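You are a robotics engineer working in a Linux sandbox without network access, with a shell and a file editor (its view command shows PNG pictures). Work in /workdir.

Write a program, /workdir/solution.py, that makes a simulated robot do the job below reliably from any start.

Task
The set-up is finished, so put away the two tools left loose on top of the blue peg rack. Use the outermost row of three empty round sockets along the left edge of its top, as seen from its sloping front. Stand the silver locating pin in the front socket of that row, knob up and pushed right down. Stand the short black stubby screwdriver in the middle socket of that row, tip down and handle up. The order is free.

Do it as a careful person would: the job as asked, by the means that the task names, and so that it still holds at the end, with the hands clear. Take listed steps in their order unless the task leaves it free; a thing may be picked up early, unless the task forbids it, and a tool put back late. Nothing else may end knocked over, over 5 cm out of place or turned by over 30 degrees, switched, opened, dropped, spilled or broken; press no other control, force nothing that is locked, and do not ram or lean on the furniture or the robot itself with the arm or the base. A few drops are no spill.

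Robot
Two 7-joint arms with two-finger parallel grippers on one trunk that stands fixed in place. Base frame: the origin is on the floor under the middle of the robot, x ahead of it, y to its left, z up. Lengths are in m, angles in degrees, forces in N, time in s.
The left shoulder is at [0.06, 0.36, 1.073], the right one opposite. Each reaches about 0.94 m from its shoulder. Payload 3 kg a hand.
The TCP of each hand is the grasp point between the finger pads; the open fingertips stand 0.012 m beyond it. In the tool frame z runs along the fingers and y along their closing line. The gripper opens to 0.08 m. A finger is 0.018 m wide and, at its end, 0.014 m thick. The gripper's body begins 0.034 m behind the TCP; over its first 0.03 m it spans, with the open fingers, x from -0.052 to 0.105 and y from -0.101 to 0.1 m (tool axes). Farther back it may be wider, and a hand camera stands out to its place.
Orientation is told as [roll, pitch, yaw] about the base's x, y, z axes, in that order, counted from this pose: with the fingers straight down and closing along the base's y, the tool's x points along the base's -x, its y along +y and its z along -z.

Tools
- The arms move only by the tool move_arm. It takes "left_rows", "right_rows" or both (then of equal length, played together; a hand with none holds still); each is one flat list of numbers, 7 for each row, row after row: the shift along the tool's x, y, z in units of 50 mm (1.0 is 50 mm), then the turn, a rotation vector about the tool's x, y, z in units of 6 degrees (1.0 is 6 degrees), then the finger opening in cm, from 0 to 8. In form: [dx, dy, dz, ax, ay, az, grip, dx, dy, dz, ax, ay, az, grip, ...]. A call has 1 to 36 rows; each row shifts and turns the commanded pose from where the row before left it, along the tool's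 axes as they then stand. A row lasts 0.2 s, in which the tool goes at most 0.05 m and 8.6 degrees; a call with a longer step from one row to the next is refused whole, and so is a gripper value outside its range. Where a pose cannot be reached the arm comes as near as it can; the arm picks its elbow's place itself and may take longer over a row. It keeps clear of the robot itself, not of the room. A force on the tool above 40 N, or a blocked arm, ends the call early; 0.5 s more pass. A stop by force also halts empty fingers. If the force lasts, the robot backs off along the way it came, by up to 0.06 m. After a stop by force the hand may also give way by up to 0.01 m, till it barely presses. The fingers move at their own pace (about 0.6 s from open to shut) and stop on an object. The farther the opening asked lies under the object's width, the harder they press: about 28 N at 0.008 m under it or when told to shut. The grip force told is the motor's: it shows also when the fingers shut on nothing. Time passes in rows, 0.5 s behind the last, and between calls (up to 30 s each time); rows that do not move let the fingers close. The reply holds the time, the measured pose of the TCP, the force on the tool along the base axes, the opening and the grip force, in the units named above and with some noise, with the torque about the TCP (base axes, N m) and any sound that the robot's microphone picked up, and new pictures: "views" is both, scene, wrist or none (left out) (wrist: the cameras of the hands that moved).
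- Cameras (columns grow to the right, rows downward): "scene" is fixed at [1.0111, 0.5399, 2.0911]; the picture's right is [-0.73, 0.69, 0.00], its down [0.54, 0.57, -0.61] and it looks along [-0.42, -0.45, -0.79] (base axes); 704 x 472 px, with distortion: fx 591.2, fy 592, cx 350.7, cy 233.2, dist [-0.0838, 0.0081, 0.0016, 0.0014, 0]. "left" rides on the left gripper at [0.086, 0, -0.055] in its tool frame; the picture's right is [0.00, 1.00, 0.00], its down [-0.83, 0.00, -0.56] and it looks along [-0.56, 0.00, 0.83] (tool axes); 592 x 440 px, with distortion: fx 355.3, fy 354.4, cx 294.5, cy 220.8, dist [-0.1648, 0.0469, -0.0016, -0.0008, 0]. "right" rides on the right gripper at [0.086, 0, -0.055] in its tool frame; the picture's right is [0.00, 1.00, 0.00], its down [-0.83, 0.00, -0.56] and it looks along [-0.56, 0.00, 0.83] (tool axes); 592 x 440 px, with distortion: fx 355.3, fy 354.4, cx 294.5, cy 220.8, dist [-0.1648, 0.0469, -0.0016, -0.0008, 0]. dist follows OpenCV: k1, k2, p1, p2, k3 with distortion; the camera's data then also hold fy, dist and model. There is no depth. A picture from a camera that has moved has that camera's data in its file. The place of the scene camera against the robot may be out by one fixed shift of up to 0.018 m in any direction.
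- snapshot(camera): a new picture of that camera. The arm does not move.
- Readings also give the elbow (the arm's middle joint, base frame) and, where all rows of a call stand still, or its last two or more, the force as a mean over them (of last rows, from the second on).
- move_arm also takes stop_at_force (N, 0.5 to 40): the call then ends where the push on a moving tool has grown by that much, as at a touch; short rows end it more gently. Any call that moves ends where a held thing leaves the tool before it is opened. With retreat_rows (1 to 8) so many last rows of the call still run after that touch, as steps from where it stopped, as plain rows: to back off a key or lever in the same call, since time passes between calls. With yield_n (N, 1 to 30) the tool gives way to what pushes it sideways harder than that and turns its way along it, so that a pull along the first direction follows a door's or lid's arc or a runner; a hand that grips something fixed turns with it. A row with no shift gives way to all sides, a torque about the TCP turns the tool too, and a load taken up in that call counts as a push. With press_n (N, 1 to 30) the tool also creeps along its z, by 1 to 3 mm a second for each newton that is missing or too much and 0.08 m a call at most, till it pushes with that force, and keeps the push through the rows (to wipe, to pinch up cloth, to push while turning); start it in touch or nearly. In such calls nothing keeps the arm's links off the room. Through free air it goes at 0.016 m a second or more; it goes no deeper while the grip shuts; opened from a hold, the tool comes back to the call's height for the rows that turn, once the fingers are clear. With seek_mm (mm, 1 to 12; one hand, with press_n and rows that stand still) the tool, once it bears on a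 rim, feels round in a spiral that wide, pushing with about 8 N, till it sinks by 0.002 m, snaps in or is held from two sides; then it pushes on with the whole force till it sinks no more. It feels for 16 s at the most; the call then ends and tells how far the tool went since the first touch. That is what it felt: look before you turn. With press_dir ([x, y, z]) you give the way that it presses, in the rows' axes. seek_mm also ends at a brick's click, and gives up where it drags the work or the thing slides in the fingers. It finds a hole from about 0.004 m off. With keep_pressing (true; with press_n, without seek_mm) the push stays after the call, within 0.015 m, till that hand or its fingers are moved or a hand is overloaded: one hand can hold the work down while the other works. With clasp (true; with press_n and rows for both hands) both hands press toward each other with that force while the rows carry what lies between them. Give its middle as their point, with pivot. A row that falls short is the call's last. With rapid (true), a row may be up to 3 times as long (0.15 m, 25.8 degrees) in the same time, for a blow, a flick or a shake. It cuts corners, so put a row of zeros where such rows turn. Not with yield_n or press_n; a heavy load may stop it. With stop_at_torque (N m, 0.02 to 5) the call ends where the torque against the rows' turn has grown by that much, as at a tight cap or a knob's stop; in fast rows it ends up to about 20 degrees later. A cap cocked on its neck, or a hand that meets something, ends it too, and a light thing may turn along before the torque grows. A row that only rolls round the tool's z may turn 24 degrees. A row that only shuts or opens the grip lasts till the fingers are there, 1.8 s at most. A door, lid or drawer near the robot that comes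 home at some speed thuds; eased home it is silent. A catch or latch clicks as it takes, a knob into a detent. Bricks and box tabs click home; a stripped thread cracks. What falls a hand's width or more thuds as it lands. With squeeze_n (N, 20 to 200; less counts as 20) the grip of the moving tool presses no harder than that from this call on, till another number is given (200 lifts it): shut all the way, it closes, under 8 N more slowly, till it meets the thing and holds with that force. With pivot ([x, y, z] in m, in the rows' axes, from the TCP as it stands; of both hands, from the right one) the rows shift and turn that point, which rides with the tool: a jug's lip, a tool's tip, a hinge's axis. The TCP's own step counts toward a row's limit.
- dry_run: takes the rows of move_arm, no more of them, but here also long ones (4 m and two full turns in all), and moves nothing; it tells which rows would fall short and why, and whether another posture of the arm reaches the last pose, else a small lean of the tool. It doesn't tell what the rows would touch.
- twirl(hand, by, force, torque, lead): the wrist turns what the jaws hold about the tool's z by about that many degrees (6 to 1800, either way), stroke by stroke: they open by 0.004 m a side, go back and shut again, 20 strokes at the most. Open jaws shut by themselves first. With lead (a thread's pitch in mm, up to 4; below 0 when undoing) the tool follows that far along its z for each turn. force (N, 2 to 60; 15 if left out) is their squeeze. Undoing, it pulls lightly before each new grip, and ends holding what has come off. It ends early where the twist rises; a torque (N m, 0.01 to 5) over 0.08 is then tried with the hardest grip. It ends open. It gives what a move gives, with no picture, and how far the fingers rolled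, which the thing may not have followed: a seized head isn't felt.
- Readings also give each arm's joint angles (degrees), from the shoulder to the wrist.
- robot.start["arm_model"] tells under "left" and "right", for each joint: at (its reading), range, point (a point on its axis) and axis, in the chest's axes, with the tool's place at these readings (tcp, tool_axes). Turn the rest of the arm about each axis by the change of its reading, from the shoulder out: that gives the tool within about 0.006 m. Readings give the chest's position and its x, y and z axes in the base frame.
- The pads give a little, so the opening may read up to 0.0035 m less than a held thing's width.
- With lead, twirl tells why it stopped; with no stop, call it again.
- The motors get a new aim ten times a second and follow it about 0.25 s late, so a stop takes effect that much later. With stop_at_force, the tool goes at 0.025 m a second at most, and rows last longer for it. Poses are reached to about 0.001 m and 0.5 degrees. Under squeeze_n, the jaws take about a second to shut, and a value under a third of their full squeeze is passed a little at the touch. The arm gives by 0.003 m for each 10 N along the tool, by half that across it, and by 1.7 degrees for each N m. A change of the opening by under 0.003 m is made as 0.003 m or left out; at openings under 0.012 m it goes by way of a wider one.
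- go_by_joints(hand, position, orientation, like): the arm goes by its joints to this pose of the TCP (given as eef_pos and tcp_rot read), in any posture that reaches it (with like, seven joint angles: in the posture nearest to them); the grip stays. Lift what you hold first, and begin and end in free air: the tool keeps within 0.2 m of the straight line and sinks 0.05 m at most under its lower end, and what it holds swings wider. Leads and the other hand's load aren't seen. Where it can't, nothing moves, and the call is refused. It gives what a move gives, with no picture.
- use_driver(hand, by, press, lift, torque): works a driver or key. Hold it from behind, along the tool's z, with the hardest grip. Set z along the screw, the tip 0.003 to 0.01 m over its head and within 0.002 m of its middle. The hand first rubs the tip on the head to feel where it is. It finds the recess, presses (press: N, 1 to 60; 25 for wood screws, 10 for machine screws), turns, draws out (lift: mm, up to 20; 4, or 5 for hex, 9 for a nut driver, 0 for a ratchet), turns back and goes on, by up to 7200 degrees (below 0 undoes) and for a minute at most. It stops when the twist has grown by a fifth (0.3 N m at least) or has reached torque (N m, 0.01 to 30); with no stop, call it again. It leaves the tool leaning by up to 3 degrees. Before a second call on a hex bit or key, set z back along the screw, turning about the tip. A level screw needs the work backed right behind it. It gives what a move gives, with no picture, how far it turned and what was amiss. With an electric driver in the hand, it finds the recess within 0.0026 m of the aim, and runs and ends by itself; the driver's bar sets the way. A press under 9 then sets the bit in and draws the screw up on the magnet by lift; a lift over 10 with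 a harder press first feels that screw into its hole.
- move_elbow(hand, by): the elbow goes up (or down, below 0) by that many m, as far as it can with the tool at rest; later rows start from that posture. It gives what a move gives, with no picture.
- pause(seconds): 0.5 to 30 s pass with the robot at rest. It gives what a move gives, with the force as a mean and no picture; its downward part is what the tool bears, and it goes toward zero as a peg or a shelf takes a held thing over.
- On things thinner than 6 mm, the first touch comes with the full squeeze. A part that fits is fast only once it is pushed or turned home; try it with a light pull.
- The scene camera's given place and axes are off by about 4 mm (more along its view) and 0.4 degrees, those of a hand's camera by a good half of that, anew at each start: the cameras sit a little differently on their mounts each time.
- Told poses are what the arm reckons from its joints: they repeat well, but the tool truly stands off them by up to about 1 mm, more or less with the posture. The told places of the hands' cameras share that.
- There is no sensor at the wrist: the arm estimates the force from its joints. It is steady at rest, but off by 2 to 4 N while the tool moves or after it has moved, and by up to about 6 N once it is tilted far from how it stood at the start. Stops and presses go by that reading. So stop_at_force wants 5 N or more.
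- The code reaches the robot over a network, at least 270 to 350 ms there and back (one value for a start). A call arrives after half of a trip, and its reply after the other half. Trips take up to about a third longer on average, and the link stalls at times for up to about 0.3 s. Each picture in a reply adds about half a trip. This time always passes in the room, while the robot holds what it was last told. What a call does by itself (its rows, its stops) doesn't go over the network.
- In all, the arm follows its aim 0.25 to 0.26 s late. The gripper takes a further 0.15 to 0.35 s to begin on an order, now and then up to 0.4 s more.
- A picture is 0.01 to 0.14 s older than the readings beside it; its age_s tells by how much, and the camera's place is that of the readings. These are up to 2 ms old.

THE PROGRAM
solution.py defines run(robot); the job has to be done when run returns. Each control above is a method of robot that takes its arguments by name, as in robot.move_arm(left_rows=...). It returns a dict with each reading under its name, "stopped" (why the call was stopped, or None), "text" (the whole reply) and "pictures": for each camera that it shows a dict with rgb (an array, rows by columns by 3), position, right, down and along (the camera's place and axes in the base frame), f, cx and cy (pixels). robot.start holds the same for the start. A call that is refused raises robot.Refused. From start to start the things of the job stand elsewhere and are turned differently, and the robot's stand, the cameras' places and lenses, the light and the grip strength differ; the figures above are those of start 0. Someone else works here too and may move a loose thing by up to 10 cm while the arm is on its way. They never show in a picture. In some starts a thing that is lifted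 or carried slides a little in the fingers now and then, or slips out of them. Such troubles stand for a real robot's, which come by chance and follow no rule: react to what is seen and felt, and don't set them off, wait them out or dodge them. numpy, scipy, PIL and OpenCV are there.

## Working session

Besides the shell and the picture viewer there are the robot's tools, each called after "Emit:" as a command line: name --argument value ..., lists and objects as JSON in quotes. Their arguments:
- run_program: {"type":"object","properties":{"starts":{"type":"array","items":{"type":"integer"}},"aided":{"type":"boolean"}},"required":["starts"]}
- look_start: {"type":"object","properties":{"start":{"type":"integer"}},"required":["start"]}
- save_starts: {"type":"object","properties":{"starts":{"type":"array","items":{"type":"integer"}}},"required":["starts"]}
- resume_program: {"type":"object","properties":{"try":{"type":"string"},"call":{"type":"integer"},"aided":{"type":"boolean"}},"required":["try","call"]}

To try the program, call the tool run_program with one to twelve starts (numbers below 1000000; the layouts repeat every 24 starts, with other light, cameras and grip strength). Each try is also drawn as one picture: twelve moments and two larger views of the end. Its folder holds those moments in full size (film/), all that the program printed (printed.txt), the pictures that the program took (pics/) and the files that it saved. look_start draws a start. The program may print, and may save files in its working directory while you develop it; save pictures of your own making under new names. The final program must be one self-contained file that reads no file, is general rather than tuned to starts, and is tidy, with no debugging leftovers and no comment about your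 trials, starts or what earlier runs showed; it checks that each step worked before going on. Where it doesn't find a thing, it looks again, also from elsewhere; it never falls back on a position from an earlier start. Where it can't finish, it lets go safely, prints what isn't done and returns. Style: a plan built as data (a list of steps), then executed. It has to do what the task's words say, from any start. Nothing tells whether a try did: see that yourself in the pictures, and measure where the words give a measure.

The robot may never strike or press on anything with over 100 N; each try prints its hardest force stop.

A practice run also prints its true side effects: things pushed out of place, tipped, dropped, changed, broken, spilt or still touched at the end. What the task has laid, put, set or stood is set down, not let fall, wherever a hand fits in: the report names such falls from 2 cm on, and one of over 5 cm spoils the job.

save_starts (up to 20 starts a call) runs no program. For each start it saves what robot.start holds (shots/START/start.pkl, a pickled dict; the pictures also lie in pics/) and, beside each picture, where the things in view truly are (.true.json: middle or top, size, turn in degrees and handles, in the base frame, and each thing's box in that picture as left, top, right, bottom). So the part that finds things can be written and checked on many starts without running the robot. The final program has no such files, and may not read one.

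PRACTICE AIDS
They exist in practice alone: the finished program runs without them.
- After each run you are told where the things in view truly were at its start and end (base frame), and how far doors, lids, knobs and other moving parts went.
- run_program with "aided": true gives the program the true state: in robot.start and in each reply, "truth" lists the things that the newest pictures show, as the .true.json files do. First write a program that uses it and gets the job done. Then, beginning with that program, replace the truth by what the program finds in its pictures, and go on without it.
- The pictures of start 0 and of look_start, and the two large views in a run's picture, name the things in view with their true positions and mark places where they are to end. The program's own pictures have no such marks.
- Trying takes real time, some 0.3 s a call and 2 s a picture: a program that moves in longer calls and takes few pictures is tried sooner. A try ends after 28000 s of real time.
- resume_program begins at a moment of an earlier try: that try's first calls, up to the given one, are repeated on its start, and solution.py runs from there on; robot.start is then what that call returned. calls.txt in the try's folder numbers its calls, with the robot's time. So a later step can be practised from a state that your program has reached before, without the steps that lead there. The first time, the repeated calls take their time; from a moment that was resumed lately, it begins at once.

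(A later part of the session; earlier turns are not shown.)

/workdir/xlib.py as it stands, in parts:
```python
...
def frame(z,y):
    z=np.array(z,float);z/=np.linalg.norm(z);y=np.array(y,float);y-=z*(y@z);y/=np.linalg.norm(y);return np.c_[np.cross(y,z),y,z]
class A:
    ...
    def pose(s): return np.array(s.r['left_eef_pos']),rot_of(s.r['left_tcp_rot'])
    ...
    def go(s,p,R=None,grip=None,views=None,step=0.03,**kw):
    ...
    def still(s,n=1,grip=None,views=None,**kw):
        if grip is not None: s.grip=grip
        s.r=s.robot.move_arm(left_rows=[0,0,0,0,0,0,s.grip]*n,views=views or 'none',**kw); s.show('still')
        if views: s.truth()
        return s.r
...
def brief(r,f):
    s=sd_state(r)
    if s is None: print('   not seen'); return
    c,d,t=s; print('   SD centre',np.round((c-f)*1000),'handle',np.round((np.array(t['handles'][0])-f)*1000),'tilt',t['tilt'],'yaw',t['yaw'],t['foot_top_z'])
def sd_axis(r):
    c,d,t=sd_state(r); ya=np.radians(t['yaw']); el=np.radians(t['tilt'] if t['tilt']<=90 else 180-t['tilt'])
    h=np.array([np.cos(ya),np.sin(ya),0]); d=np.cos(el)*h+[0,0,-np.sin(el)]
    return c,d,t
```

Emit:
resume_program --try "005_start4" --call 7 --aided true

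```text
start 4: the program ran to its end; ended at 41 s after 9 calls; force stops 1, the hardest at 43 N; side effects: pin is still touched; picture: runs/015_start4/film.png
truly, at the start (base frame, m): aluminium locating pin middle [0.646, 0.205, 1.084], turned 153.0 degrees; front end socket top [0.601, 0.2, 1.024], turned -90.0 degrees; stubby screwdriver middle [0.744, 0.19, 1.066], turned 38.0 degrees; centre end socket top [0.701, 0.2, 1.024], turned -90.0 degrees; black tube clamp screw middle [0.474, -0.095, 1.334], turned to 0.0 degrees (shut -360.0, open 4860.0); black tube clamp screw middle [0.459, -0.016, 1.33], turned to 0.0 degrees (shut -540.0, open 4680.0); black tube clamp screw middle [0.467, -0.205, 1.331], turned to 0.0 degrees (shut -630.0, open 4590.0); black tube clamp head middle [0.478, -0.098, 1.197], turned to -0.0 degrees (shut -169.0, open 171.0); black tube clamp head middle [0.467, -0.023, 1.194], turned to -0.0 degrees (shut -166.0, open 174.0); black tube clamp screw middle [0.468, -0.291, 1.329], turned to 0.0 degrees (shut -810.0, open 4410.0); black tube clamp head middle [0.472, -0.204, 1.196], turned to 0.0 degrees (shut -170.0, open 170.0); black tube clamp pad middle [0.48, -0.099, 1.158], slid to 0.0 (shut -0.005, open 0.054); black tube clamp pad middle [0.47, -0.025, 1.154], slid to 0.0 (shut -0.007, open 0.053); black tube clamp pad middle [0.474, -0.204, 1.155], slid to 0.0 (shut -0.008, open 0.052); black tube clamp arm middle [0.607, -0.1, 1.201], slid to 0.0 (shut -0.073, open 0.097); black tube clamp arm middle [0.594, -0.001, 1.201], slid to 0.0 (shut -0.083, open 0.087)
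truly, at the end (base frame, m): aluminium locating pin middle [0.601, 0.2, 1.061], turned 153.0 degrees; front end socket top [0.601, 0.2, 1.024], turned -90.0 degrees; stubby screwdriver middle [0.744, 0.19, 1.066], turned 38.0 degrees; centre end socket top [0.701, 0.2, 1.024], turned -90.0 degrees; black tube clamp screw middle [0.474, -0.095, 1.334], turned to 0.0 degrees (shut -360.0, open 4860.0); locking bolt middle [0.601, 0.1, 1.051], turned -60.0 degrees; locking bolt head middle [0.601, 0.1, 1.097], turned to -0.0 degrees (shut 0.0, open 360.0); black tube clamp screw middle [0.459, -0.016, 1.33], turned to 0.0 degrees (shut -540.0, open 4680.0); locking bolt middle [0.701, 0.1, 1.051], turned -60.0 degrees; locking bolt head middle [0.701, 0.1, 1.097], turned to -0.0 degrees (shut 0.0, open 360.0); black tube clamp screw middle [0.467, -0.205, 1.331], turned to 0.0 degrees (shut -630.0, open 4590.0); slotted bar stop middle [0.496, 0.2, 0.932], turned -179.0 degrees; slotted bar stop middle [0.473, 0.2, 0.94], turned -180.0 degrees; slotted bar stop middle [0.496, 0.1, 0.932], turned -179.0 degrees; slotted bar stop middle [0.473, 0.1, 0.94], turned -180.0 degrees; black tube clamp head middle [0.478, -0.098, 1.197], turned to -0.0 degrees (shut -169.0, open 171.0)
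truly, parts that move: black tube clamp screw turns from -360 (shut) to 4860 (open) degrees: 0 at the start, 0 to 0 on the way, 0 at the end; black tube clamp screw turns from -540 (shut) to 4680 (open) degrees: 0 at the start, 0 to 0 on the way, 0 at the end; black tube clamp screw turns from -630 (shut) to 4590 (open) degrees: 0 at the start, 0 to 0 on the way, 0 at the end; black tube clamp head turns from -169 (shut) to 171 (open) degrees: -0 at the start, -0 to -0 on the way, -0 at the end; black tube clamp head turns from -166 (shut) to 174 (open) degrees: -0 at the start, -0 to -0 on the way, -0 at the end; black tube clamp screw turns from -810 (shut) to 4410 (open) degrees: 0 at the start, 0 to 0 on the way, 0 at the end; black tube clamp head turns from -170 (shut) to 170 (open) degrees: 0 at the start, 0 to 0 on the way, 0 at the end; black tube clamp pad slides from -5 (shut) to 54 (open) mm: 0 at the start, 0 to 0 on the way, 0 at the end
in row 5 (left hand): it sank and bears again, or is held from two sides; the commanded pose is now the measured one [15.3, 2.0, 0.7, 115.2, 0.0, 62.3, -73.9] F [0.6, -0.6, -0.2] T [-0.05, 0.04, -0.01] w 0.032 28.3
     ['the left tool went since the first touch: [-0.0009, 0.0011, -0.0073]', 'stopped in row 5 (left hand): it sank and bears again, or is held from two sides; the commanded pose is now the measured one']
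still 21.9 [0.6008, 0.2041, 1.0778] [0.7, -0.3, -90.0] None [15.3, 1.9, 0.8, 115.3, 0.0, 62.1, -73.9] F [-1.5, 0.3, 8.5] T [-0.07, 0.18, 0.0] w 0.032 27.7
     [([0.6, 0.2, 1.077], 1)]
still 24.9 [0.601, 0.2043, 1.076] [0.8, -0.3, -90.0] None [15.3, 2.0, 0.8, 115.5, 0.1, 61.6, -74.0] F [-2.1, 0.4, 13.3] T [0.04, 0.26, -0.01] w 0.032 27.9
     [([0.601, 0.2, 1.075], 2)]
still 27.8 [0.6012, 0.2041, 1.0643] [0.9, -0.3, -90.0] None [15.2, 2.6, 0.8, 116.6, 0.1, 59.9, -74.0] F [-3.8, 0.6, 14.5] T [-0.09, 0.1, 0.02] w 0.032 27.5
     [([0.601, 0.2, 1.063], 2)]
still 30.8 [0.6014, 0.2043, 1.0627] [0.7, -0.3, -90.0] None [15.2, 2.9, 0.8, 116.5, 0.0, 59.9, -74.0] F [-5.4, 1.5, 25.8] T [-0.04, 0.45, -0.04] w 0.032 28.4
     [([0.601, 0.2, 1.061], 1)]
still 33.7 [0.6014, 0.2043, 1.0627] [0.6, -0.2, -90.0] None [15.2, 2.9, 0.8, 116.4, 0.0, 60.0, -74.0] F [-5.7, 1.5, 28.6] T [-0.04, 0.48, -0.03] w 0.0322 28.3
     [([0.601, 0.2, 1.061], 1)]
[0.6014 0.2043 1.0667] 36.1 [0.6014, 0.2043, 1.0627] [0.5, -0.2, -90.0] None [15.1, 2.9, 0.9, 116.3, 0.0, 60.2, -74.0] F [-3.7, 1.6, 20.2] T [-0.02, 0.36, -0.06] w 0.032 28.4
still 37.5 [0.6014, 0.2043, 1.0627] [0.5, -0.2, -90.0] None [15.1, 3.0, 0.9, 116.3, 0.0, 60.2, -74.0] F [-3.5, 1.5, 20.7] T [-0.02, 0.41, -0.03] w 0.032 27.8
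     [([0.601, 0.2, 1.061], 1)]
[0.6014 0.2043 1.0327] 39.8 [0.6016, 0.2043, 1.0626] [0.1, -0.1, -90.0] stopped in row 7 (left hand): the force on the tool passed its limit at 43 N (the readings are from after the stop); the commanded pose is now the measured one [15.0, 3.1, 1.0, 116.0, 0.0, 60.8, -74.0] F [-3.5, 0.6, 0.6] T [-0.04, 0.26, -0.09] w 0.032 27.4
     ['stops so far: 1, the hardest at 43 N', 'stopped in row 7 (left hand): the force on the tool passed its limit at 43 N (the readings are from after the stop); the commanded pose is now the measured one']
still 41.1 [0.6016, 0.2043, 1.0626] [0.1, -0.1, -90.0] None [15.1, 3.1, 1.0, 116.0, 0.0, 60.7, -73.9] F [-3.3, 0.8, 0.5] T [-0.06, 0.24, -0.08] w 0.032 28.4
     ['stops so far: 1, the hardest at 43 N']
     [([0.601, 0.2, 1.061], 1)]
```

```bash
cd /workdir
cat > exp.py <<'E'
def run(robot):
    a=A(robot); a.truth=lambda:None
    a.grip=0; f=np.array([0.701,0.2,1.05])
    r=a.still(1,views='wrist'); brief(r,f); p,R=a.pose()
    c,d,t=sd_axis(r)
    # straighten: box frame is 7.4 deg off the axis
    up=np.cross(R[:,1],d); up*=np.sign(up[1]); up/=np.linalg.norm(up)
    tipw=c+0.0475*d-0.009*up; ax=0.9916*d-0.129*up
    print('tip',tipw-f,'ax',ax)
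    tip=R.T@(tipw-p); axl=R.T@ax
    Q=Rot.align_vectors([[0,0,-1]],[ax])[0].as_matrix(); R=Q@R
    a.go(f+[0,0,0.005]-R@tip,R)
    a.go(f+[0,0,-0.02]-R@tip,R)
    r=a.still(1,views='wrist'); brief(r,f)
    a.go(f+[0,0,-0.035]-R@tip,R,step=0.002,stop_at_force=6)
    dl=[float(x) for x in R.T@[0,0,-1]]
    for F in (10,20,30):
        r=a.still(10,press_n=F,press_dir=dl,views='wrist'); brief(r,f)
    r=a.still(10,press_n=25,press_dir=dl,seek_mm=8,views='wrist'); brief(r,f)
    p,R=a.pose()
    for dz in (0.003,0.006,0.012):
        a.go(p+[0,0,dz],R,step=0.001); r=a.still(3,views='wrist'); brief(r,f)
E
cat xlib.py exp.py > solution.py
```

```text
(no output)
```

Emit:
resume_program --try "005_start4" --call 15 --aided true

```text
start 4: the program ran to its end; ended at 85 s after 15 calls; force stops 0; side effects: stubby screwdriver is still touched; picture: runs/016_start4/film.png
truly, at the start (base frame, m): aluminium locating pin middle [0.646, 0.205, 1.084], turned 153.0 degrees; front end socket top [0.601, 0.2, 1.024], turned -90.0 degrees; stubby screwdriver middle [0.744, 0.19, 1.066], turned 38.0 degrees; centre end socket top [0.701, 0.2, 1.024], turned -90.0 degrees; black tube clamp screw middle [0.474, -0.095, 1.334], turned to 0.0 degrees (shut -360.0, open 4860.0); black tube clamp screw middle [0.459, -0.016, 1.33], turned to 0.0 degrees (shut -540.0, open 4680.0); black tube clamp screw middle [0.467, -0.205, 1.331], turned to 0.0 degrees (shut -630.0, open 4590.0); black tube clamp head middle [0.478, -0.098, 1.197], turned to -0.0 degrees (shut -169.0, open 171.0); black tube clamp head middle [0.467, -0.023, 1.194], turned to -0.0 degrees (shut -166.0, open 174.0); black tube clamp screw middle [0.468, -0.291, 1.329], turned to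 0.0 degrees (shut -810.0, open 4410.0); black tube clamp head middle [0.472, -0.204, 1.196], turned to 0.0 degrees (shut -170.0, open 170.0); black tube clamp pad middle [0.48, -0.099, 1.158], slid to 0.0 (shut -0.005, open 0.054); black tube clamp pad middle [0.47, -0.025, 1.154], slid to 0.0 (shut -0.007, open 0.053); black tube clamp pad middle [0.474, -0.204, 1.155], slid to 0.0 (shut -0.008, open 0.052); black tube clamp arm middle [0.607, -0.1, 1.201], slid to 0.0 (shut -0.073, open 0.097); black tube clamp arm middle [0.594, -0.001, 1.201], slid to 0.0 (shut -0.083, open 0.087)
truly, at the end (base frame, m): aluminium locating pin middle [0.601, 0.2, 1.077], turned 153.0 degrees; front end socket top [0.601, 0.2, 1.024], turned -90.0 degrees; stubby screwdriver middle [0.707, 0.208, 1.085], turned 91.0 degrees; centre end socket top [0.701, 0.2, 1.024], turned -90.0 degrees; black tube clamp screw middle [0.474, -0.095, 1.334], turned to 0.0 degrees (shut -360.0, open 4860.0); locking bolt head middle [0.701, 0.1, 1.097], turned to -0.0 degrees (shut 0.0, open 360.0); black tube clamp screw middle [0.459, -0.016, 1.33], turned to 0.0 degrees (shut -540.0, open 4680.0); locking bolt middle [0.701, 0.1, 1.051], turned -60.0 degrees; locking bolt head middle [0.601, 0.1, 1.097], turned to -0.0 degrees (shut 0.0, open 360.0); black tube clamp screw middle [0.467, -0.205, 1.331], turned to 0.0 degrees (shut -630.0, open 4590.0); locking bolt middle [0.601, 0.1, 1.051], turned -60.0 degrees; locking bolt head middle [0.701, 0.0, 1.097], turned to -0.0 degrees (shut 0.0, open 360.0); locking bolt middle [0.701, 0.0, 1.051], turned -60.0 degrees; black tube clamp head middle [0.478, -0.098, 1.197], turned to -0.0 degrees (shut -169.0, open 171.0); black tube clamp pad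 middle [0.73, -0.011, 1.154], slid to 0.0 (shut -0.012, open 0.046); black tube clamp head middle [0.467, -0.023, 1.194], turned to -0.0 degrees (shut -166.0, open 174.0)
truly, parts that move: black tube clamp screw turns from -360 (shut) to 4860 (open) degrees: 0 at the start, 0 to 0 on the way, 0 at the end; black tube clamp screw turns from -540 (shut) to 4680 (open) degrees: 0 at the start, 0 to 0 on the way, 0 at the end; black tube clamp screw turns from -630 (shut) to 4590 (open) degrees: 0 at the start, 0 to 0 on the way, 0 at the end; black tube clamp head turns from -169 (shut) to 171 (open) degrees: -0 at the start, -0 to -0 on the way, -0 at the end; black tube clamp head turns from -166 (shut) to 174 (open) degrees: -0 at the start, -0 to -0 on the way, -0 at the end; black tube clamp screw turns from -810 (shut) to 4410 (open) degrees: 0 at the start, 0 to 0 on the way, 0 at the end; black tube clamp head turns from -170 (shut) to 170 (open) degrees: 0 at the start, 0 to 0 on the way, 0 at the end; black tube clamp pad slides from -5 (shut) to 54 (open) mm: 0 at the start, 0 to 0 on the way, 0 at the end
.0353 28.0
     ["stopped in row 6 (left hand): the force on the tool changed by as much as was asked; the commanded pose now lies on the row's line, as far along as the tool got"]
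still 50.0 [0.7007, 0.2025, 1.0987] [0.5, -52.6, -90.9] None [-7.7, 18.8, 10.4, 98.1, 53.0, 71.6, -110.2] F [0.2, -2.2, 9.0] T [-0.03, -0.44, -0.04] w 0.0353 28.4
   SD centre [ 0.  3. 22.] handle [ 0. -1. 48.] tilt 83 yaw 83.0 [1.023, 1.122]
still 53.0 [0.7005, 0.2027, 1.0986] [0.8, -52.8, -91.1] None [-7.8, 18.8, 10.4, 98.2, 53.2, 71.6, -110.5] F [-0.4, -2.5, 18.4] T [-0.07, -0.38, -0.05] w 0.0353 28.5
   SD centre [ 0.  3. 22.] handle [ 0. -1. 48.] tilt 83 yaw 82.0 [1.023, 1.122]
still 56.0 [0.7012, 0.2027, 1.0984] [1.5, -52.9, -91.6] None [-7.8, 18.8, 10.4, 98.3, 53.4, 71.2, -110.9] F [0.0, -2.2, 29.3] T [-0.11, -0.45, 0.0] w 0.0353 27.4
   SD centre [ 1.  3. 22.] handle [ 0. -1. 48.] tilt 83 yaw 85.0 [1.023, 1.122]
still 73.2 [0.7075, 0.2048, 1.0977] [0.1, -52.4, -90.4] None [-8.0, 20.0, 10.6, 96.4, 52.3, 71.8, -109.4] F [-0.4, -0.1, 7.4] T [0.02, -0.09, -0.1] w 0.0349 28.4
     ['the left tool went since the first touch: [0.0062, 0.002, -0.0005]']
   SD centre [ 7.  8. 22.] handle [ 7.  2. 48.] tilt 77 yaw 90.0 [1.022, 1.122]
[0.7075 0.2048 1.1007] 75.1 [0.7078, 0.2044, 1.0977] [0.4, -52.6, -90.6] None [-8.0, 20.0, 10.7, 96.5, 52.6, 71.8, -109.7] F [1.0, -2.3, -0.3] T [-0.1, -0.3, -0.14] w 0.0349 27.9
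still 76.5 [0.7079, 0.2043, 1.0977] [0.4, -52.6, -90.6] None [-8.0, 20.0, 10.7, 96.5, 52.6, 71.8, -109.7] F [1.0, -2.6, -0.3] T [-0.1, -0.29, -0.14] w 0.0349 27.8
   SD centre [ 7.  7. 22.] handle [ 7.  1. 48.] tilt 77 yaw 89.0 [1.022, 1.122]
[0.7075 0.2048 1.1037] 79.3 [0.7074, 0.2049, 1.1032] [-0.1, -52.3, -90.2] None [-8.0, 19.7, 10.6, 96.1, 52.1, 72.3, -108.8] F [0.9, -2.0, -1.9] T [-0.27, -0.19, -0.02] w 0.0349 27.7
still 80.7 [0.7074, 0.2049, 1.1031] [-0.1, -52.3, -90.2] None [-8.0, 19.7, 10.6, 96.2, 52.1, 72.3, -108.8] F [0.7, -2.1, -1.8] T [-0.25, -0.2, -0.02] w 0.0349 27.1
   SD centre [ 6.  8. 28.] handle [ 6.  2. 53.] tilt 77 yaw 91.0 [1.028, 1.128]
[0.7075 0.2048 1.1097] 83.5 [0.7074, 0.2046, 1.1104] [-0.1, -52.3, -90.2] None [-8.0, 19.4, 10.6, 95.7, 51.9, 72.8, -108.1] F [1.0, -4.1, 0.0] T [0.11, -0.26, -0.18] w 0.0349 28.5
still 84.9 [0.7074, 0.2046, 1.1103] [-0.1, -52.3, -90.2] None [-8.0, 19.4, 10.6, 95.7, 51.9, 72.8, -108.1] F [0.9, -4.1, 0.1] T [0.12, -0.26, -0.17] w 0.0349 27.7
   SD centre [ 6.  8. 35.] handle [ 6.  1. 60.] tilt 77 yaw 91.0 [1.035, 1.135]
```

```bash
cd /workdir
cat > exp.py <<'E'
def run(robot):
    a=A(robot); a.truth=lambda:None; a.show=lambda tag='':None
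    a.grip=0; f=np.array([0.701,0.2,1.05])
    r=a.still(1,views='wrist'); p,R=a.pose()
    c,d,t=sd_axis(r)
    up=np.cross(R[:,1],d); up*=np.sign(up[1]); up/=np.linalg.norm(up)
    tipw=c+0.0475*d-0.009*up; ax=0.9916*d-0.129*up
    tip=R.T@(tipw-p)
    R=frame([0,-np.sin(np.radians(52.6)),-np.cos(np.radians(52.6))],[1,0,0])
    a.go(f+[0,0,0.005]-R@tip,R)
    for y in [0,2,-2,4,-4,6,-6,8,-8,9.5,-9.5,11,-11,0]:
        g=f+[0,y/1000,-0.02]-R@tip; out=[]
        a.go(g,R); a.go(g,R)
        for s in (1,-1):
            h=max(0,np.sqrt(max(0,11.3**2-y*y))-2.5)/1000
            a.go(g+[s*h,0,0],R,step=0.003)
            r=a.go(g+[s*(h+0.008),0,0],R,step=0.00025,stop_at_force=5)
            q=(a.pose()[0]+a.pose()[1]@tip-f)*1000
            out.append((round(q[0],1),round(q[1],1),round(r['left_ft_force'][0],1),round(r['left_ft_force'][1],1),int(r['stopped'] is not None)))
        a.go(g,R)
        r=a.still(1,views='wrist'); c,d,t=sd_axis(r)
        print(y,[tuple(map(float,o)) for o in out],round(out[0][0]-out[1][0],1),r['left_gripper_width'],t['tilt'],t['yaw'],np.round((c-f)*1000))
E
cat xlib.py exp.py > solution.py
```

```text
(no output)
```

Emit:
resume_program --try "005_start4" --call 15 --aided true

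```text
start 4: the program crashed; ended at 91 s after 22 calls; force stops 0; side effects: stubby screwdriver is still touched; picture: runs/017_start4/film.png
truly, at the start (base frame, m): aluminium locating pin middle [0.646, 0.205, 1.084], turned 153.0 degrees; front end socket top [0.601, 0.2, 1.024], turned -90.0 degrees; stubby screwdriver middle [0.744, 0.19, 1.066], turned 38.0 degrees; centre end socket top [0.701, 0.2, 1.024], turned -90.0 degrees; black tube clamp screw middle [0.474, -0.095, 1.334], turned to 0.0 degrees (shut -360.0, open 4860.0); black tube clamp screw middle [0.459, -0.016, 1.33], turned to 0.0 degrees (shut -540.0, open 4680.0); black tube clamp screw middle [0.467, -0.205, 1.331], turned to 0.0 degrees (shut -630.0, open 4590.0); black tube clamp head middle [0.478, -0.098, 1.197], turned to -0.0 degrees (shut -169.0, open 171.0); black tube clamp head middle [0.467, -0.023, 1.194], turned to -0.0 degrees (shut -166.0, open 174.0); black tube clamp screw middle [0.468, -0.291, 1.329], turned to 0.0 degrees (shut -810.0, open 4410.0); black tube clamp head middle [0.472, -0.204, 1.196], turned to 0.0 degrees (shut -170.0, open 170.0); black tube clamp pad middle [0.48, -0.099, 1.158], slid to 0.0 (shut -0.005, open 0.054); black tube clamp pad middle [0.47, -0.025, 1.154], slid to 0.0 (shut -0.007, open 0.053); black tube clamp pad middle [0.474, -0.204, 1.155], slid to 0.0 (shut -0.008, open 0.052); black tube clamp arm middle [0.607, -0.1, 1.201], slid to 0.0 (shut -0.073, open 0.097); black tube clamp arm middle [0.594, -0.001, 1.201], slid to 0.0 (shut -0.083, open 0.087)
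truly, at the end (base frame, m): aluminium locating pin middle [0.601, 0.2, 1.077], turned 153.0 degrees; front end socket top [0.601, 0.2, 1.024], turned -90.0 degrees; stubby screwdriver middle [0.708, 0.2, 1.078], turned 88.0 degrees; centre end socket top [0.701, 0.2, 1.024], turned -90.0 degrees; black tube clamp screw middle [0.474, -0.095, 1.334], turned to 0.0 degrees (shut -360.0, open 4860.0); locking bolt head middle [0.701, 0.1, 1.097], turned to -0.0 degrees (shut 0.0, open 360.0); black tube clamp screw middle [0.459, -0.016, 1.33], turned to 0.0 degrees (shut -540.0, open 4680.0); locking bolt middle [0.701, 0.1, 1.051], turned -60.0 degrees; locking bolt head middle [0.601, 0.1, 1.097], turned to -0.0 degrees (shut 0.0, open 360.0); black tube clamp screw middle [0.467, -0.205, 1.331], turned to 0.0 degrees (shut -630.0, open 4590.0); locking bolt middle [0.601, 0.1, 1.051], turned -60.0 degrees; locking bolt head middle [0.701, 0.0, 1.097], turned to -0.0 degrees (shut 0.0, open 360.0); locking bolt middle [0.701, 0.0, 1.051], turned -60.0 degrees; black tube clamp head middle [0.478, -0.098, 1.197], turned to -0.0 degrees (shut -169.0, open 171.0); black tube clamp pad middle [0.73, -0.011, 1.154], slid to 0.0 (shut -0.012, open 0.046); black tube clamp middle [0.801, 0.0, 1.123], turned -83.0 degrees
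truly, parts that move: black tube clamp screw turns from -360 (shut) to 4860 (open) degrees: 0 at the start, 0 to 0 on the way, 0 at the end; black tube clamp screw turns from -540 (shut) to 4680 (open) degrees: 0 at the start, 0 to 0 on the way, 0 at the end; black tube clamp screw turns from -630 (shut) to 4590 (open) degrees: 0 at the start, 0 to 0 on the way, 0 at the end; black tube clamp head turns from -169 (shut) to 171 (open) degrees: -0 at the start, -0 to -0 on the way, -0 at the end; black tube clamp head turns from -166 (shut) to 174 (open) degrees: -0 at the start, -0 to -0 on the way, -0 at the end; black tube clamp screw turns from -810 (shut) to 4410 (open) degrees: 0 at the start, 0 to 0 on the way, 0 at the end; black tube clamp head turns from -170 (shut) to 170 (open) degrees: 0 at the start, 0 to 0 on the way, 0 at the end; black tube clamp pad slides from -5 (shut) to 54 (open) mm: 0 at the start, 0 to 0 on the way, 0 at the end
0 [(11.3, 0.3, -1.8, -1.4, 1.0), (-10.4, 0.1, 1.8, -1.7, 1.0)] 21.7 0.0346 82 89.0 [-1.  2. 27.]
2 [(11.7, 2.9, -0.7, -1.6, 1.0), (-10.4, 2.2, 1.2, -2.5, 1.0)] 22.1 0.0346 82 89.0 [-1.  4. 27.]
Traceback (most recent call last):
  File "solution.py", line 67, in run
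    r=a.go(g+[s*(h+0.008),0,0],R,step=0.00025,stop_at_force=5)
  File "solution.py", line 27, in go
    s.r=s.robot.move_arm(left_rows=[float(x) for x in rows],views=views or 'none',**kw)
        ~~~~~~~~~~~~~~~~^^^^^^^^^^^^^^^^^^^^^^^^^^^^^^^^^^^^^^^^^^^^^^^^^^^^^^^^^^^^^^^
Refused: rows must be a list of 7 to 252 entries
```

```bash
cd /workdir; sed -i 's/r=a.go(g+\[s\*(h+0.008),0,0\],R,step=0.00025,stop_at_force=5)/r=a.go(a.pose()[0]+[s*0.008,0,0],R,step=0.00025,stop_at_force=5)/' exp.py; cat xlib.py exp.py > solution.py
```

```text
(no output)
```

Emit:
resume_program --try "005_start4" --call 15 --aided true

```text
start 4: the program ran to its end; ended at 358 s after 114 calls; force stops 0; side effects: stubby screwdriver is still touched; picture: runs/018_start4/film.png
truly, at the start (base frame, m): aluminium locating pin middle [0.646, 0.205, 1.084], turned 153.0 degrees; front end socket top [0.601, 0.2, 1.024], turned -90.0 degrees; stubby screwdriver middle [0.744, 0.19, 1.066], turned 38.0 degrees; centre end socket top [0.701, 0.2, 1.024], turned -90.0 degrees; black tube clamp screw middle [0.474, -0.095, 1.334], turned to 0.0 degrees (shut -360.0, open 4860.0); black tube clamp screw middle [0.459, -0.016, 1.33], turned to 0.0 degrees (shut -540.0, open 4680.0); black tube clamp screw middle [0.467, -0.205, 1.331], turned to 0.0 degrees (shut -630.0, open 4590.0); black tube clamp head middle [0.478, -0.098, 1.197], turned to -0.0 degrees (shut -169.0, open 171.0); black tube clamp head middle [0.467, -0.023, 1.194], turned to -0.0 degrees (shut -166.0, open 174.0); black tube clamp screw middle [0.468, -0.291, 1.329], turned to 0.0 degrees (shut -810.0, open 4410.0); black tube clamp head middle [0.472, -0.204, 1.196], turned to 0.0 degrees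 (shut -170.0, open 170.0); black tube clamp pad middle [0.48, -0.099, 1.158], slid to 0.0 (shut -0.005, open 0.054); black tube clamp pad middle [0.47, -0.025, 1.154], slid to 0.0 (shut -0.007, open 0.053); black tube clamp pad middle [0.474, -0.204, 1.155], slid to 0.0 (shut -0.008, open 0.052); black tube clamp arm middle [0.607, -0.1, 1.201], slid to 0.0 (shut -0.073, open 0.097); black tube clamp arm middle [0.594, -0.001, 1.201], slid to 0.0 (shut -0.083, open 0.087)
truly, at the end (base frame, m): aluminium locating pin middle [0.601, 0.2, 1.077], turned 153.0 degrees; front end socket top [0.601, 0.2, 1.024], turned -90.0 degrees; stubby screwdriver middle [0.7, 0.204, 1.078], turned 91.0 degrees; centre end socket top [0.701, 0.2, 1.024], turned -90.0 degrees; black tube clamp screw middle [0.474, -0.095, 1.334], turned to 0.0 degrees (shut -360.0, open 4860.0); locking bolt head middle [0.701, 0.1, 1.097], turned to -0.0 degrees (shut 0.0, open 360.0); black tube clamp screw middle [0.459, -0.016, 1.33], turned to 0.0 degrees (shut -540.0, open 4680.0); locking bolt middle [0.701, 0.1, 1.051], turned -60.0 degrees; locking bolt head middle [0.601, 0.1, 1.097], turned to -0.0 degrees (shut 0.0, open 360.0); black tube clamp screw middle [0.467, -0.205, 1.331], turned to 0.0 degrees (shut -630.0, open 4590.0); locking bolt middle [0.601, 0.1, 1.051], turned -60.0 degrees; locking bolt head middle [0.701, 0.0, 1.097], turned to -0.0 degrees (shut 0.0, open 360.0); locking bolt middle [0.701, 0.0, 1.051], turned -60.0 degrees; black tube clamp head middle [0.478, -0.098, 1.197], turned to -0.0 degrees (shut -169.0, open 171.0); black tube clamp pad middle [0.73, -0.011, 1.154], slid to 0.0 (shut -0.012, open 0.046); black tube clamp head middle [0.467, -0.023, 1.194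], turned to -0.0 degrees (shut -166.0, open 174.0)
truly, parts that move: black tube clamp screw turns from -360 (shut) to 4860 (open) degrees: 0 at the start, 0 to 0 on the way, 0 at the end; black tube clamp screw turns from -540 (shut) to 4680 (open) degrees: 0 at the start, 0 to 0 on the way, 0 at the end; black tube clamp screw turns from -630 (shut) to 4590 (open) degrees: 0 at the start, 0 to 0 on the way, 0 at the end; black tube clamp head turns from -169 (shut) to 171 (open) degrees: -0 at the start, -0 to -0 on the way, -0 at the end; black tube clamp head turns from -166 (shut) to 174 (open) degrees: -0 at the start, -0 to -0 on the way, -0 at the end; black tube clamp screw turns from -810 (shut) to 4410 (open) degrees: 0 at the start, 0 to 0 on the way, 0 at the end; black tube clamp head turns from -170 (shut) to 170 (open) degrees: 0 at the start, 0 to 0 on the way, 0 at the end; black tube clamp pad slides from -5 (shut) to 54 (open) mm: 0 at the start, 0 to 0 on the way, 0 at the end
0 [(10.0, 0.3, -0.2, -2.9, 1.0), (-11.6, 0.4, 2.3, -2.1, 1.0)] 21.6 0.0353 82 87.0 [-1.  2. 28.]
2 [(9.9, 1.7, 0.0, -1.7, 1.0), (-11.6, 1.6, 2.6, -2.9, 1.0)] 21.5 0.0353 82 86.0 [ 0.  5. 29.]
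-2 [(10.1, -2.6, 0.1, -4.3, 1.0), (-11.3, -2.0, 1.1, -2.2, 1.0)] 21.4 0.0353 82 91.0 [-1.  1. 28.]
4 [(9.9, 4.0, 1.3, -2.5, 1.0), (-11.2, 4.2, 1.7, -1.2, 1.0)] 21.1 0.0353 82 89.0 [-1.  7. 29.]
-4 [(10.2, -4.4, -1.4, -1.8, 1.0), (-11.1, -3.6, 1.9, -0.9, 1.0)] 21.3 0.0353 82 87.0 [-1. -1. 28.]
6 [(10.2, 5.8, 0.0, -1.4, 1.0), (-11.4, 6.5, 3.0, -0.8, 1.0)] 21.6 0.0353 82 91.0 [-1.  9. 29.]
-6 [(10.2, -5.9, -0.5, -0.4, 1.0), (-11.4, -5.5, 6.1, -3.1, 0.0)] 21.6 0.0353 82 91.0 [-2. -3. 28.]
8 [(10.3, 7.2, -0.3, -4.8, 0.0), (-9.9, 8.2, 2.9, -3.9, 0.0)] 20.2 0.0349 82 92.0 [-2. 10. 28.]
-8 [(10.5, -7.2, 0.7, -0.1, 1.0), (-10.6, -8.7, 3.0, -0.2, 0.0)] 21.1 0.0349 80 87.0 [-1. -5. 28.]
9.5 [(9.1, 8.6, 0.2, -4.1, 0.0), (-8.2, 9.0, 4.2, -3.4, 0.0)] 17.3 0.0349 83 95.0 [-2. 13. 29.]
-9.5 [(9.6, -8.8, 1.3, -2.7, 0.0), (-8.9, -9.3, 3.0, 0.4, 0.0)] 18.5 0.0349 80 90.0 [-1. -6. 28.]
11 [(4.2, 10.4, -2.1, -2.9, 1.0), (-1.4, 11.1, 2.3, -3.2, 1.0)] 5.6 0.0349 81 96.0 [-1. 14. 28.]
-11 [(6.0, -11.0, 1.3, -2.5, 0.0), (-5.6, -10.9, 2.7, -1.3, 0.0)] 11.6 0.0347 80 92.0 [-1. -9. 28.]
0 [(11.4, -0.3, 0.0, -2.2, 1.0), (-10.6, -0.3, 3.4, -1.8, 1.0)] 22.0 0.0347 79 91.0 [-1.  4. 28.]
```

```bash
cd /workdir; for r in 006 007 008 009 010 011 013; do echo == $r; sed -n '/^def run/,$p' runs/${r}_start4/solution.py | cut -c1-200; grep -E "SD|heard" runs/${r}_start4/printed.txt | cut -c1-120 | head -14; done
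```

```text
== 006
def run(robot):
    a=A(robot); a.grip=0; a.truth=lambda:None; a.show=lambda tag='':None
    f=np.array([0.701,0.2,1.05])
    p,R=a.pose()
    tip=R.T@(np.array([0.702,0.1975,1.024])-np.array([0.701,0.1999,1.098])); ax=R.T@np.array([0,0,-1.])
    for phi,ty in [(32,0.0105),(24,0.0),(12,-0.0055),(5,-0.009)]:
        print('TRIAL',phi,ty)
        th=np.radians(60-phi); z=np.array([0,-np.sin(th),-np.cos(th)]); R=frame(z,[1,0,0]); d=R@ax
        goal=f+[0,ty,-0.026]-R@tip
        a.go(goal-0.012*d+[0,0,0.003],R)
        r=a.go(goal+[0,0,-0.002],R,step=0.003,views='wrist',stop_at_force=6); print(r['stopped'],np.round((a.pose()[0]-goal)*1000,1)); brief(r,f)
        r=a.still(1,grip=4.2,views='wrist'); brief(r,f)
        r=a.still(5,grip=7,views='wrist'); brief(r,f)
        r=a.still(15,views='both'); brief(r,f)
        c,d,t=sd_state(r)
        if t['foot_top_z'][1]<1.09: break
        y=np.cross(d,[0,0,1.]); y=np.array([1.,0,0]); y-=d*(y@d); y/=np.linalg.norm(y); z=Rot.from_rotvec(y*np.radians(-60)).apply(d)
        R=frame(z,y); a.go(c-0.0265*d,R); a.still(1,grip=0)
        p,R=a.pose(); tip=R.T@(c+0.0475*d-p); ax=R.T@d
        a.go(p-0.008*d+[0,0,0.004],R)
   SD centre [ -1. -17.  19.] tip [ -1.  10. -20.] lean 34 tilt 57 yaw 89.0 [1.02, 1.118]
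== 007
def run(robot):
    a=A(robot); a.grip=0; a.truth=lambda:None; a.show=lambda tag='':None
    f=np.array([0.701,0.2,1.05])
    p,R=a.pose()
    tip=R.T@(np.array([0.702,0.1975,1.024])-np.array([0.701,0.1999,1.098])); ax=R.T@np.array([0,0,-1.])
    for phi,ty in TRIALS:
        print('TRIAL',phi,ty)
        th=np.radians(60-phi); z=np.array([0,-np.sin(th),-np.cos(th)]); R=frame(z,[1,0,0]); d=R@ax
        goal=f+[0,ty,-0.026]-R@tip
        a.go(goal-0.012*d+[0,0.002,0.003],R)
        r=a.go(goal+[0,0,-0.002],R,step=0.003,views='wrist',stop_at_force=6); print(bool(r['stopped']),np.round((a.pose()[0]-goal)*1000,1)); brief(r,f)
        r=a.still(1,grip=4.0,views='wrist'); brief(r,f)
        r=a.still(5,grip=4.6,views='wrist'); brief(r,f)
        r=a.still(5,grip=7,views='wrist'); brief(r,f)
        r=a.still(25,views='both'); brief(r,f)
        c,d,t=sd_state(r)
        if t['foot_top_z'][1]<1.1: break
        y=np.array([1.,0,0]); y-=d*(y@d); y/=np.linalg.norm(y); z=Rot.from_rotvec(y*np.radians(-60)).apply(d)
        R=frame(z,y); a.go(c-0.0265*d,R); a.still(1,grip=0)
        p,R=a.pose(); tip=R.T@(c+0.0475*d-p); ax=R.T@d
        a.go(p-0.008*d+[0,0,0.004],R)
TRIALS=[(7,-0.008),(12,-0.0055),(18,-0.003),(24,0)]
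   SD centre [ -1. -13.  48.] tip [-1. -4.  1.] lean 11 tilt 82 yaw 86.0 [1.049, 1.148]
   SD centre [  9. -38.  17.] tip [15.  9. 19.] lean 92 tilt 17 yaw 84.0 [1.045, 1.088]
   SD centre [ 10. -38.  16.] tip [16.  9. 16.] lean 90 tilt 22 yaw 84.0 [1.044, 1.089]
   SD centre [ 10. -38.  16.] tip [16.  9. 16.] lean 90 tilt 22 yaw 84.0 [1.044, 1.089]
   SD centre [ 10. -38.  16.] tip [16.  9. 16.] lean 90 tilt 22 yaw 84.0 [1.044, 1.089]
== 008
def run(robot):
    a=A(robot); a.grip=0; a.truth=lambda:None; a.show=lambda tag='':None
    f=np.array([0.701,0.2,1.05])
    p,R=a.pose()
    tip=R.T@(np.array([0.7018,0.188,1.024])-np.array([0.701,0.1999,1.098])); ax=R.T@np.array([0,-0.129,-0.9916])
    for phi,ty in TRIALS:
        print('TRIAL',phi,ty)
        th=np.radians(52.6-phi); z=np.array([0,-np.sin(th),-np.cos(th)]); R=frame(z,[1,0,0]); d=R@ax
        goal=f+[0,ty,-0.026]-R@tip
        if phi==TRIALS[0][0]: a.go(f+[0,0,0.005]-R@tip,R)
        a.go(goal-0.008*d+[0,0.002,0.003],R)
        r=a.go(goal+[0,0,-0.002],R,step=0.003,views='wrist',stop_at_force=6); print(bool(r['stopped']),np.round((a.pose()[0]-goal)*1000,1)); brief(r,f)
        r=a.still(1,grip=4.0,views='wrist'); brief(r,f)
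        r=a.still(5,grip=4.6,views='wrist'); brief(r,f)
        r=a.still(5,grip=7,views='wrist'); brief(r,f)
        r=a.still(25,views='both'); brief(r,f)
        c,d,t=sd_state(r)
        if t['foot_top_z'][1]<1.1: break
        y=np.array([1.,0,0]); y-=d*(y@d); y/=np.linalg.norm(y); z=Rot.from_rotvec(y*np.radians(-60)).apply(d)
        R=frame(z,y); a.go(c-0.0265*d,R); a.still(1,grip=0)
        p,R=a.pose(); up=np.cross(y,d); up*=np.sign(up[1]); tip=R.T@(c+0.0475*d-0.009*up-p); ax=R.T@(0.9916*d-0.129*up)
        a.go(p-0.008*d+[0,0,0.004],R)
TRIALS=[(7,-0.008),(12,-0.0055),(18,-0.003)]
   SD centre [  0. -11.  22.] handle [ -1. -18.  47.] tilt 76 yaw 88.0 [1.022, 1.123]
   SD centre [  6. -36.  17.] handle [ 11. -62.  16.] tilt 23 yaw 100.0 [1.044, 1.089]
   SD centre [  6. -36.  16.] handle [ 11. -62.  16.] tilt 22 yaw 100.0 [1.044, 1.089]
   SD centre [  6. -36.  16.] handle [ 11. -62.  16.] tilt 22 yaw 100.0 [1.044, 1.089]
   SD centre [  6. -36.  16.] handle [ 11. -62.  16.] tilt 22 yaw 100.0 [1.044, 1.089]
== 009
def run(robot):
    a=A(robot); a.grip=0; a.truth=lambda:None; a.show=lambda tag='':None
    f=np.array([0.701,0.2,1.05])
    p,R=a.pose()
    tip=R.T@(np.array([0.7018,0.188,1.024])-np.array([0.701,0.1999,1.098])); ax=R.T@np.array([0,-0.129,-0.9916])
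    for phi,ty in TRIALS:
        print('TRIAL',phi,ty)
        th=np.radians(52.6-phi); z=np.array([0,-np.sin(th),-np.cos(th)]); R=frame(z,[1,0,0]); d=R@ax
        goal=f+[0,ty,-0.026]-R@tip
        if phi==TRIALS[0][0]: a.go(f+[0,0,0.005]-R@tip,R)
        a.go(goal-0.008*d+[0,0.002,0.003],R)
        r=a.go(goal+[0,0,-0.002],R,step=0.003,views='wrist',stop_at_force=6); print(bool(r['stopped']),np.round((a.pose()[0]-goal)*1000,1)); brief(r,f)
        r=a.still(1,grip=4.0,views='wrist'); brief(r,f)
        r=a.still(5,grip=4.6,views='wrist'); brief(r,f)
        r=a.still(5,grip=7,views='wrist'); brief(r,f)
        r=a.still(25,views='both'); brief(r,f)
        c,d,t=sd_state(r)
        if t['foot_top_z'][1]<1.1: break
        y=np.array([1.,0,0]); y-=d*(y@d); y/=np.linalg.norm(y); z=Rot.from_rotvec(y*np.radians(-60)).apply(d)
        R=frame(z,y); a.go(c-0.0265*d,R); a.still(1,grip=0)
        p,R=a.pose(); up=np.cross(y,d); up*=np.sign(up[1]); tip=R.T@(c+0.0475*d-0.009*up-p); ax=R.T@(0.9916*d-0.129*up)
        a.go(p-0.008*d+[0,0,0.004],R)
TRIALS=[(0,0.0),(1.5,-0.0),(-1.5,0.0),(3,0.0)]
   SD centre [ 0.  0. 22.] handle [-1. -6. 48.] tilt 79 yaw 86.0 [1.022, 1.123]
   SD centre [  1. -37.  18.] handle [  2. -63.  16.] tilt 21 yaw 91.0 [1.043, 1.092]
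   SD centre [  2. -36.  16.] handle [  2. -62.  16.] tilt 22 yaw 91.0 [1.044, 1.089]
   SD centre [  2. -36.  16.] handle [  2. -62.  16.] tilt 22 yaw 91.0 [1.044, 1.089]
   SD centre [  2. -36.  16.] handle [  2. -62.  16.] tilt 22 yaw 91.0 [1.044, 1.089]
== 010
def run(robot):
    a=A(robot); a.grip=0; a.truth=lambda:None; a.show=lambda tag='':None
    f=np.array([0.701,0.2,1.05]); brief(a.r,f)
    def inhand():
        r=a.still(1,views='wrist'); brief(r,f); c,d,t=sd_axis(r); p,R=a.pose()
        up=np.cross(R[:,1],d); up*=np.sign(up[1]); up/=np.linalg.norm(up)
        return R.T@(c+0.0475*d-0.009*up-p),R.T@(0.9916*d-0.129*up)
    def aim(ax,phi,lat=0):
        want=np.array([np.sin(np.radians(lat)),np.sin(np.radians(phi)),-np.cos(np.radians(phi))]); _,R=a.pose()
        return Rot.align_vectors([want],[R@ax])[0].as_matrix()@R
    p,R=a.pose(); a.go(p,frame([0,-np.sin(.9),-np.cos(.9)],[1,0,0]))
    for phi,ty in TRIALS:
        print('TRIAL',phi,ty)
        tip,ax=inhand(); R=aim(ax,phi); goal=f+[0,ty,-0.026]-R@tip; d=R@ax
        if phi==TRIALS[0][0]: a.go(f+[0,0,0.005]-R@tip,R)
        a.go(goal-0.006*d+[0,0,0.001],R)
        tip,ax=inhand(); R=aim(ax,phi); goal=f+[0,ty,-0.026]-R@tip
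        r=a.go(goal+[0,0,-0.001],R,step=0.002,views='wrist',stop_at_force=6); print(bool(r['stopped']),np.round((a.pose()[0]-goal)*1000,1)); brief(r,f)
        r=a.still(1,grip=3.9,views='wrist'); brief(r,f)
        r=a.still(5,grip=7,views='wrist'); brief(r,f)
        r=a.still(25,views='both'); brief(r,f)
        c,d,t=sd_axis(r)
        if t['foot_top_z'][1]<1.1: break
        a.still(1,grip=0); p,R=a.pose(); a.go(p-0.006*d+[0,0,0.002],R)
TRIALS=[(0,0.0),(1.5,-0.0),(-1.5,0.0),(3,0.0)]
   SD centre [ 1. -3. 73.] handle [ 0. -4. 99.] tilt 90 yaw -4.0 [1.075, 1.171]
   SD centre [ 0.  1. 74.] handle [ 0. -3. 99.] tilt 81 yaw 86.0 [1.074, 1.173]
   SD centre [ 1.  2. 29.] handle [ 1. -1. 55.] tilt 83 yaw 91.0 [1.03, 1.128]
   SD centre [ 0.  4. 22.] handle [ 0.  0. 48.] tilt 83 yaw 87.0 [1.023, 1.121]
   SD centre [-1.  4. 22.] handle [-2.  0. 48.] tilt 83 yaw 80.0 [1.023, 1.122]
   SD centre [-10.   2.  21.] handle [-15.  -2.  46.] tilt 81 yaw 38.0 [1.019, 1.123]
   SD centre [-10.   2.  21.] handle [-15.  -2.  46.] tilt 81 yaw 38.0 [1.019, 1.123]
   SD centre [-1. -1. 30.] handle [-1. -8. 56.] tilt 77 yaw 88.0 [1.03, 1.131]
   SD centre [ 0.  1. 30.] handle [ 0. -4. 56.] tilt 81 yaw 91.0 [1.03, 1.13]
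   SD centre [ 0.  1. 22.] handle [ 0. -4. 48.] tilt 81 yaw 88.0 [1.023, 1.122]
   SD centre [  2. -37.  18.] handle [  1. -63.  16.] tilt 22 yaw 89.0 [1.043, 1.094]
   SD centre [  2. -36.  16.] handle [  1. -62.  16.] tilt 22 yaw 89.0 [1.044, 1.089]
   SD centre [  2. -36.  16.] handle [  1. -62.  16.] tilt 22 yaw 89.0 [1.044, 1.089]
== 011
def run(robot):
    a=A(robot); a.grip=0; a.truth=lambda:None; a.show=lambda tag='':None
    f=np.array([0.701,0.2,1.05]); brief(a.r,f)
    def inhand():
        r=a.still(1,views='wrist'); brief(r,f); c,d,t=sd_axis(r); p,R=a.pose()
        up=np.cross(R[:,1],d); up*=np.sign(up[1]); up/=np.linalg.norm(up)
        return R.T@(c+0.0475*d-0.009*up-p),R.T@(0.9916*d-0.129*up)
    def aim(ax,phi,lat=0):
        want=np.array([np.sin(np.radians(lat)),np.sin(np.radians(phi)),-np.cos(np.radians(phi))]); _,R=a.pose()
        return Rot.align_vectors([want],[R@ax])[0].as_matrix()@R
    p,R=a.pose(); a.go(p,frame([0,-np.sin(.9),-np.cos(.9)],[1,0,0]))
    for phi,ty in TRIALS:
        print('TRIAL',phi,ty)
        tip,ax=inhand(); R=aim(ax,phi); goal=f+[0,ty,-0.026]-R@tip; d=R@ax
        if phi==TRIALS[0][0]: a.go(f+[0,-0.003,0.005]-R@tip,R)
        a.go(goal-0.004*d+[0,0,0.002],R)
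        tip,ax=inhand(); R=aim(ax,phi); goal=f+[0,ty,-0.026]-R@tip
        r=a.go(goal+[0,0.001,-0.002],R,step=0.002,views='wrist',stop_at_force=6); print(bool(r['stopped']),np.round((a.pose()[0]-goal)*1000,1)); brief(r,f)
        r=a.still(1,grip=3.9,views='wrist'); brief(r,f)
        r=a.still(5,grip=4.6,views='wrist'); brief(r,f)
        r=a.still(5,grip=7,views='wrist'); brief(r,f)
        r=a.still(25,views='both'); brief(r,f)
        c,d,t=sd_axis(r)
        if t['foot_top_z'][1]<1.1: break
        a.still(1,grip=0); p,R=a.pose(); a.go(p-0.006*d+[0,0,0.002],R)
TRIALS=[(36,0.0115),(33,0.0115),(30,0.0115),(33,0.009),(25,0.0115),(30,0.007)]
   SD centre [ 1. -3. 73.] handle [ 0. -4. 99.] tilt 90 yaw -4.0 [1.075, 1.171]
   SD centre [ 0.  1. 74.] handle [ 0. -3. 99.] tilt 81 yaw 86.0 [1.074, 1.173]
   SD centre [  0. -17.  19.] handle [  0. -36.  38.] tilt 47 yaw 90.0 [1.023, 1.115]
   SD centre [  0. -14.  15.] handle [  0. -33.  34.] tilt 47 yaw 90.0 [1.019, 1.111]
   SD centre [  0. -18.  14.] handle [  1. -39.  28.] tilt 36 yaw 92.0 [1.023, 1.105]
   SD centre [  0. -18.  14.] handle [  1. -39.  28.] tilt 36 yaw 92.0 [1.023, 1.105]
   SD centre [  0. -18.  14.] handle [  1. -39.  28.] tilt 36 yaw 92.0 [1.023, 1.105]
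   SD centre [  0. -18.  14.] handle [  1. -39.  28.] tilt 36 yaw 92.0 [1.023, 1.105]
   SD centre [  0. -23.  19.] handle [  0. -44.  34.] tilt 36 yaw 91.0 [1.028, 1.11]
   SD centre [  0. -14.  22.] handle [  0. -31.  41.] tilt 49 yaw 90.0 [1.025, 1.118]
   SD centre [  0. -11.  16.] handle [  0. -29.  34.] tilt 47 yaw 90.0 [1.019, 1.112]
   SD centre [  4. -20.  14.] handle [  5. -42.  28.] tilt 37 yaw 93.0 [1.021, 1.108]
   SD centre [  4. -20.  14.] handle [  5. -42.  28.] tilt 37 yaw 93.0 [1.021, 1.108]
   SD centre [  4. -20.  14.] handle [  5. -42.  28.] tilt 37 yaw 93.0 [1.021, 1.108]
== 013
def run(robot):
    a=A(robot); a.truth=lambda:None; show=a.show; a.show=lambda tag='':None
    a.grip=0; f=np.array([0.701,0.2,1.05])
    a.go(f+[0,0,0.10],frame([0,-np.sin(.9),-np.cos(.9)],[1,0,0]))
    def inhand():
        r=a.still(1,views='wrist'); brief(r,f); c,d,t=sd_axis(r); p,R=a.pose()
        up=np.cross(R[:,1],d); up*=np.sign(up[1]); up/=np.linalg.norm(up)
        return R.T@(c+0.0475*d-0.009*up-p),R.T@(0.9916*d-0.129*up)
    def aim(ax,phi,lat=0):
        want=np.array([np.sin(np.radians(lat)),np.sin(np.radians(phi)),-np.cos(np.radians(phi))]); _,R=a.pose()
        return Rot.align_vectors([want],[R@ax])[0].as_matrix()@R
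    first=True
    for phi,dx,over in TRIALS:
        print('TRIAL',phi,dx,over,a.r['left_gripper_width'])
        tip,ax=inhand(); R=aim(ax,phi)
        if first: a.go(f+[0,0,0.005]-R@tip,R); first=False
        a.go(f+[dx,0.005,-0.02]-R@tip,R)
        tip,ax=inhand(); R=aim(ax,phi)
        goal=f+[dx,0.012-0.026*np.tan(np.radians(-phi))+over,-0.026]-R@tip
        a.go(goal+[0,0,0.002],R,step=0.002)
        r=a.go(goal+[0,0,-0.0005],R,step=0.002,views='wrist'); print(np.round((a.pose()[0]-goal)*1000,1),r['left_ft_force']); brief(r,f)
        r=a.still(1,grip=3.9,views='wrist'); brief(r,f)
        r=a.still(10,grip=7,views='wrist'); brief(r,f)
        if sd_state(r) is None: break
        c,d,t=sd_axis(r)
        if t['foot_top_z'][1]<1.1: break
        a.go(np.array(t['handles'][0]),R)
        a.still(1,grip=0); p,R=a.pose(); a.go(p-0.004*d+[0,0,0.002],R)
TRIALS=[(-3,0,0.001),(-2,0,0.001),(-4,0,0.001),(-3,0.002,0.001),(-3,-0.002,0.001),(-6,0,0.001)]
   SD centre [ 0.  1. 74.] handle [  0.  -3. 100.] tilt 82 yaw 87.0 [1.075, 1.174]
   SD centre [ 0. 10. 29.] handle [ 0.  7. 55.] tilt 85 yaw 93.0 [1.03, 1.128]
   SD centre [ 1. 17. 22.] handle [ 1. 14. 48.] tilt 86 yaw 87.0 [1.023, 1.121]
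   SD centre [-1. 18. 22.] handle [-2. 16. 48.] tilt 87 yaw 63.0 [1.023, 1.121]
   SD centre [   97.    55. -1036.] handle [   75.    68. -1033.] tilt 78 yaw -34.0 [-0.012, 0.041]
```

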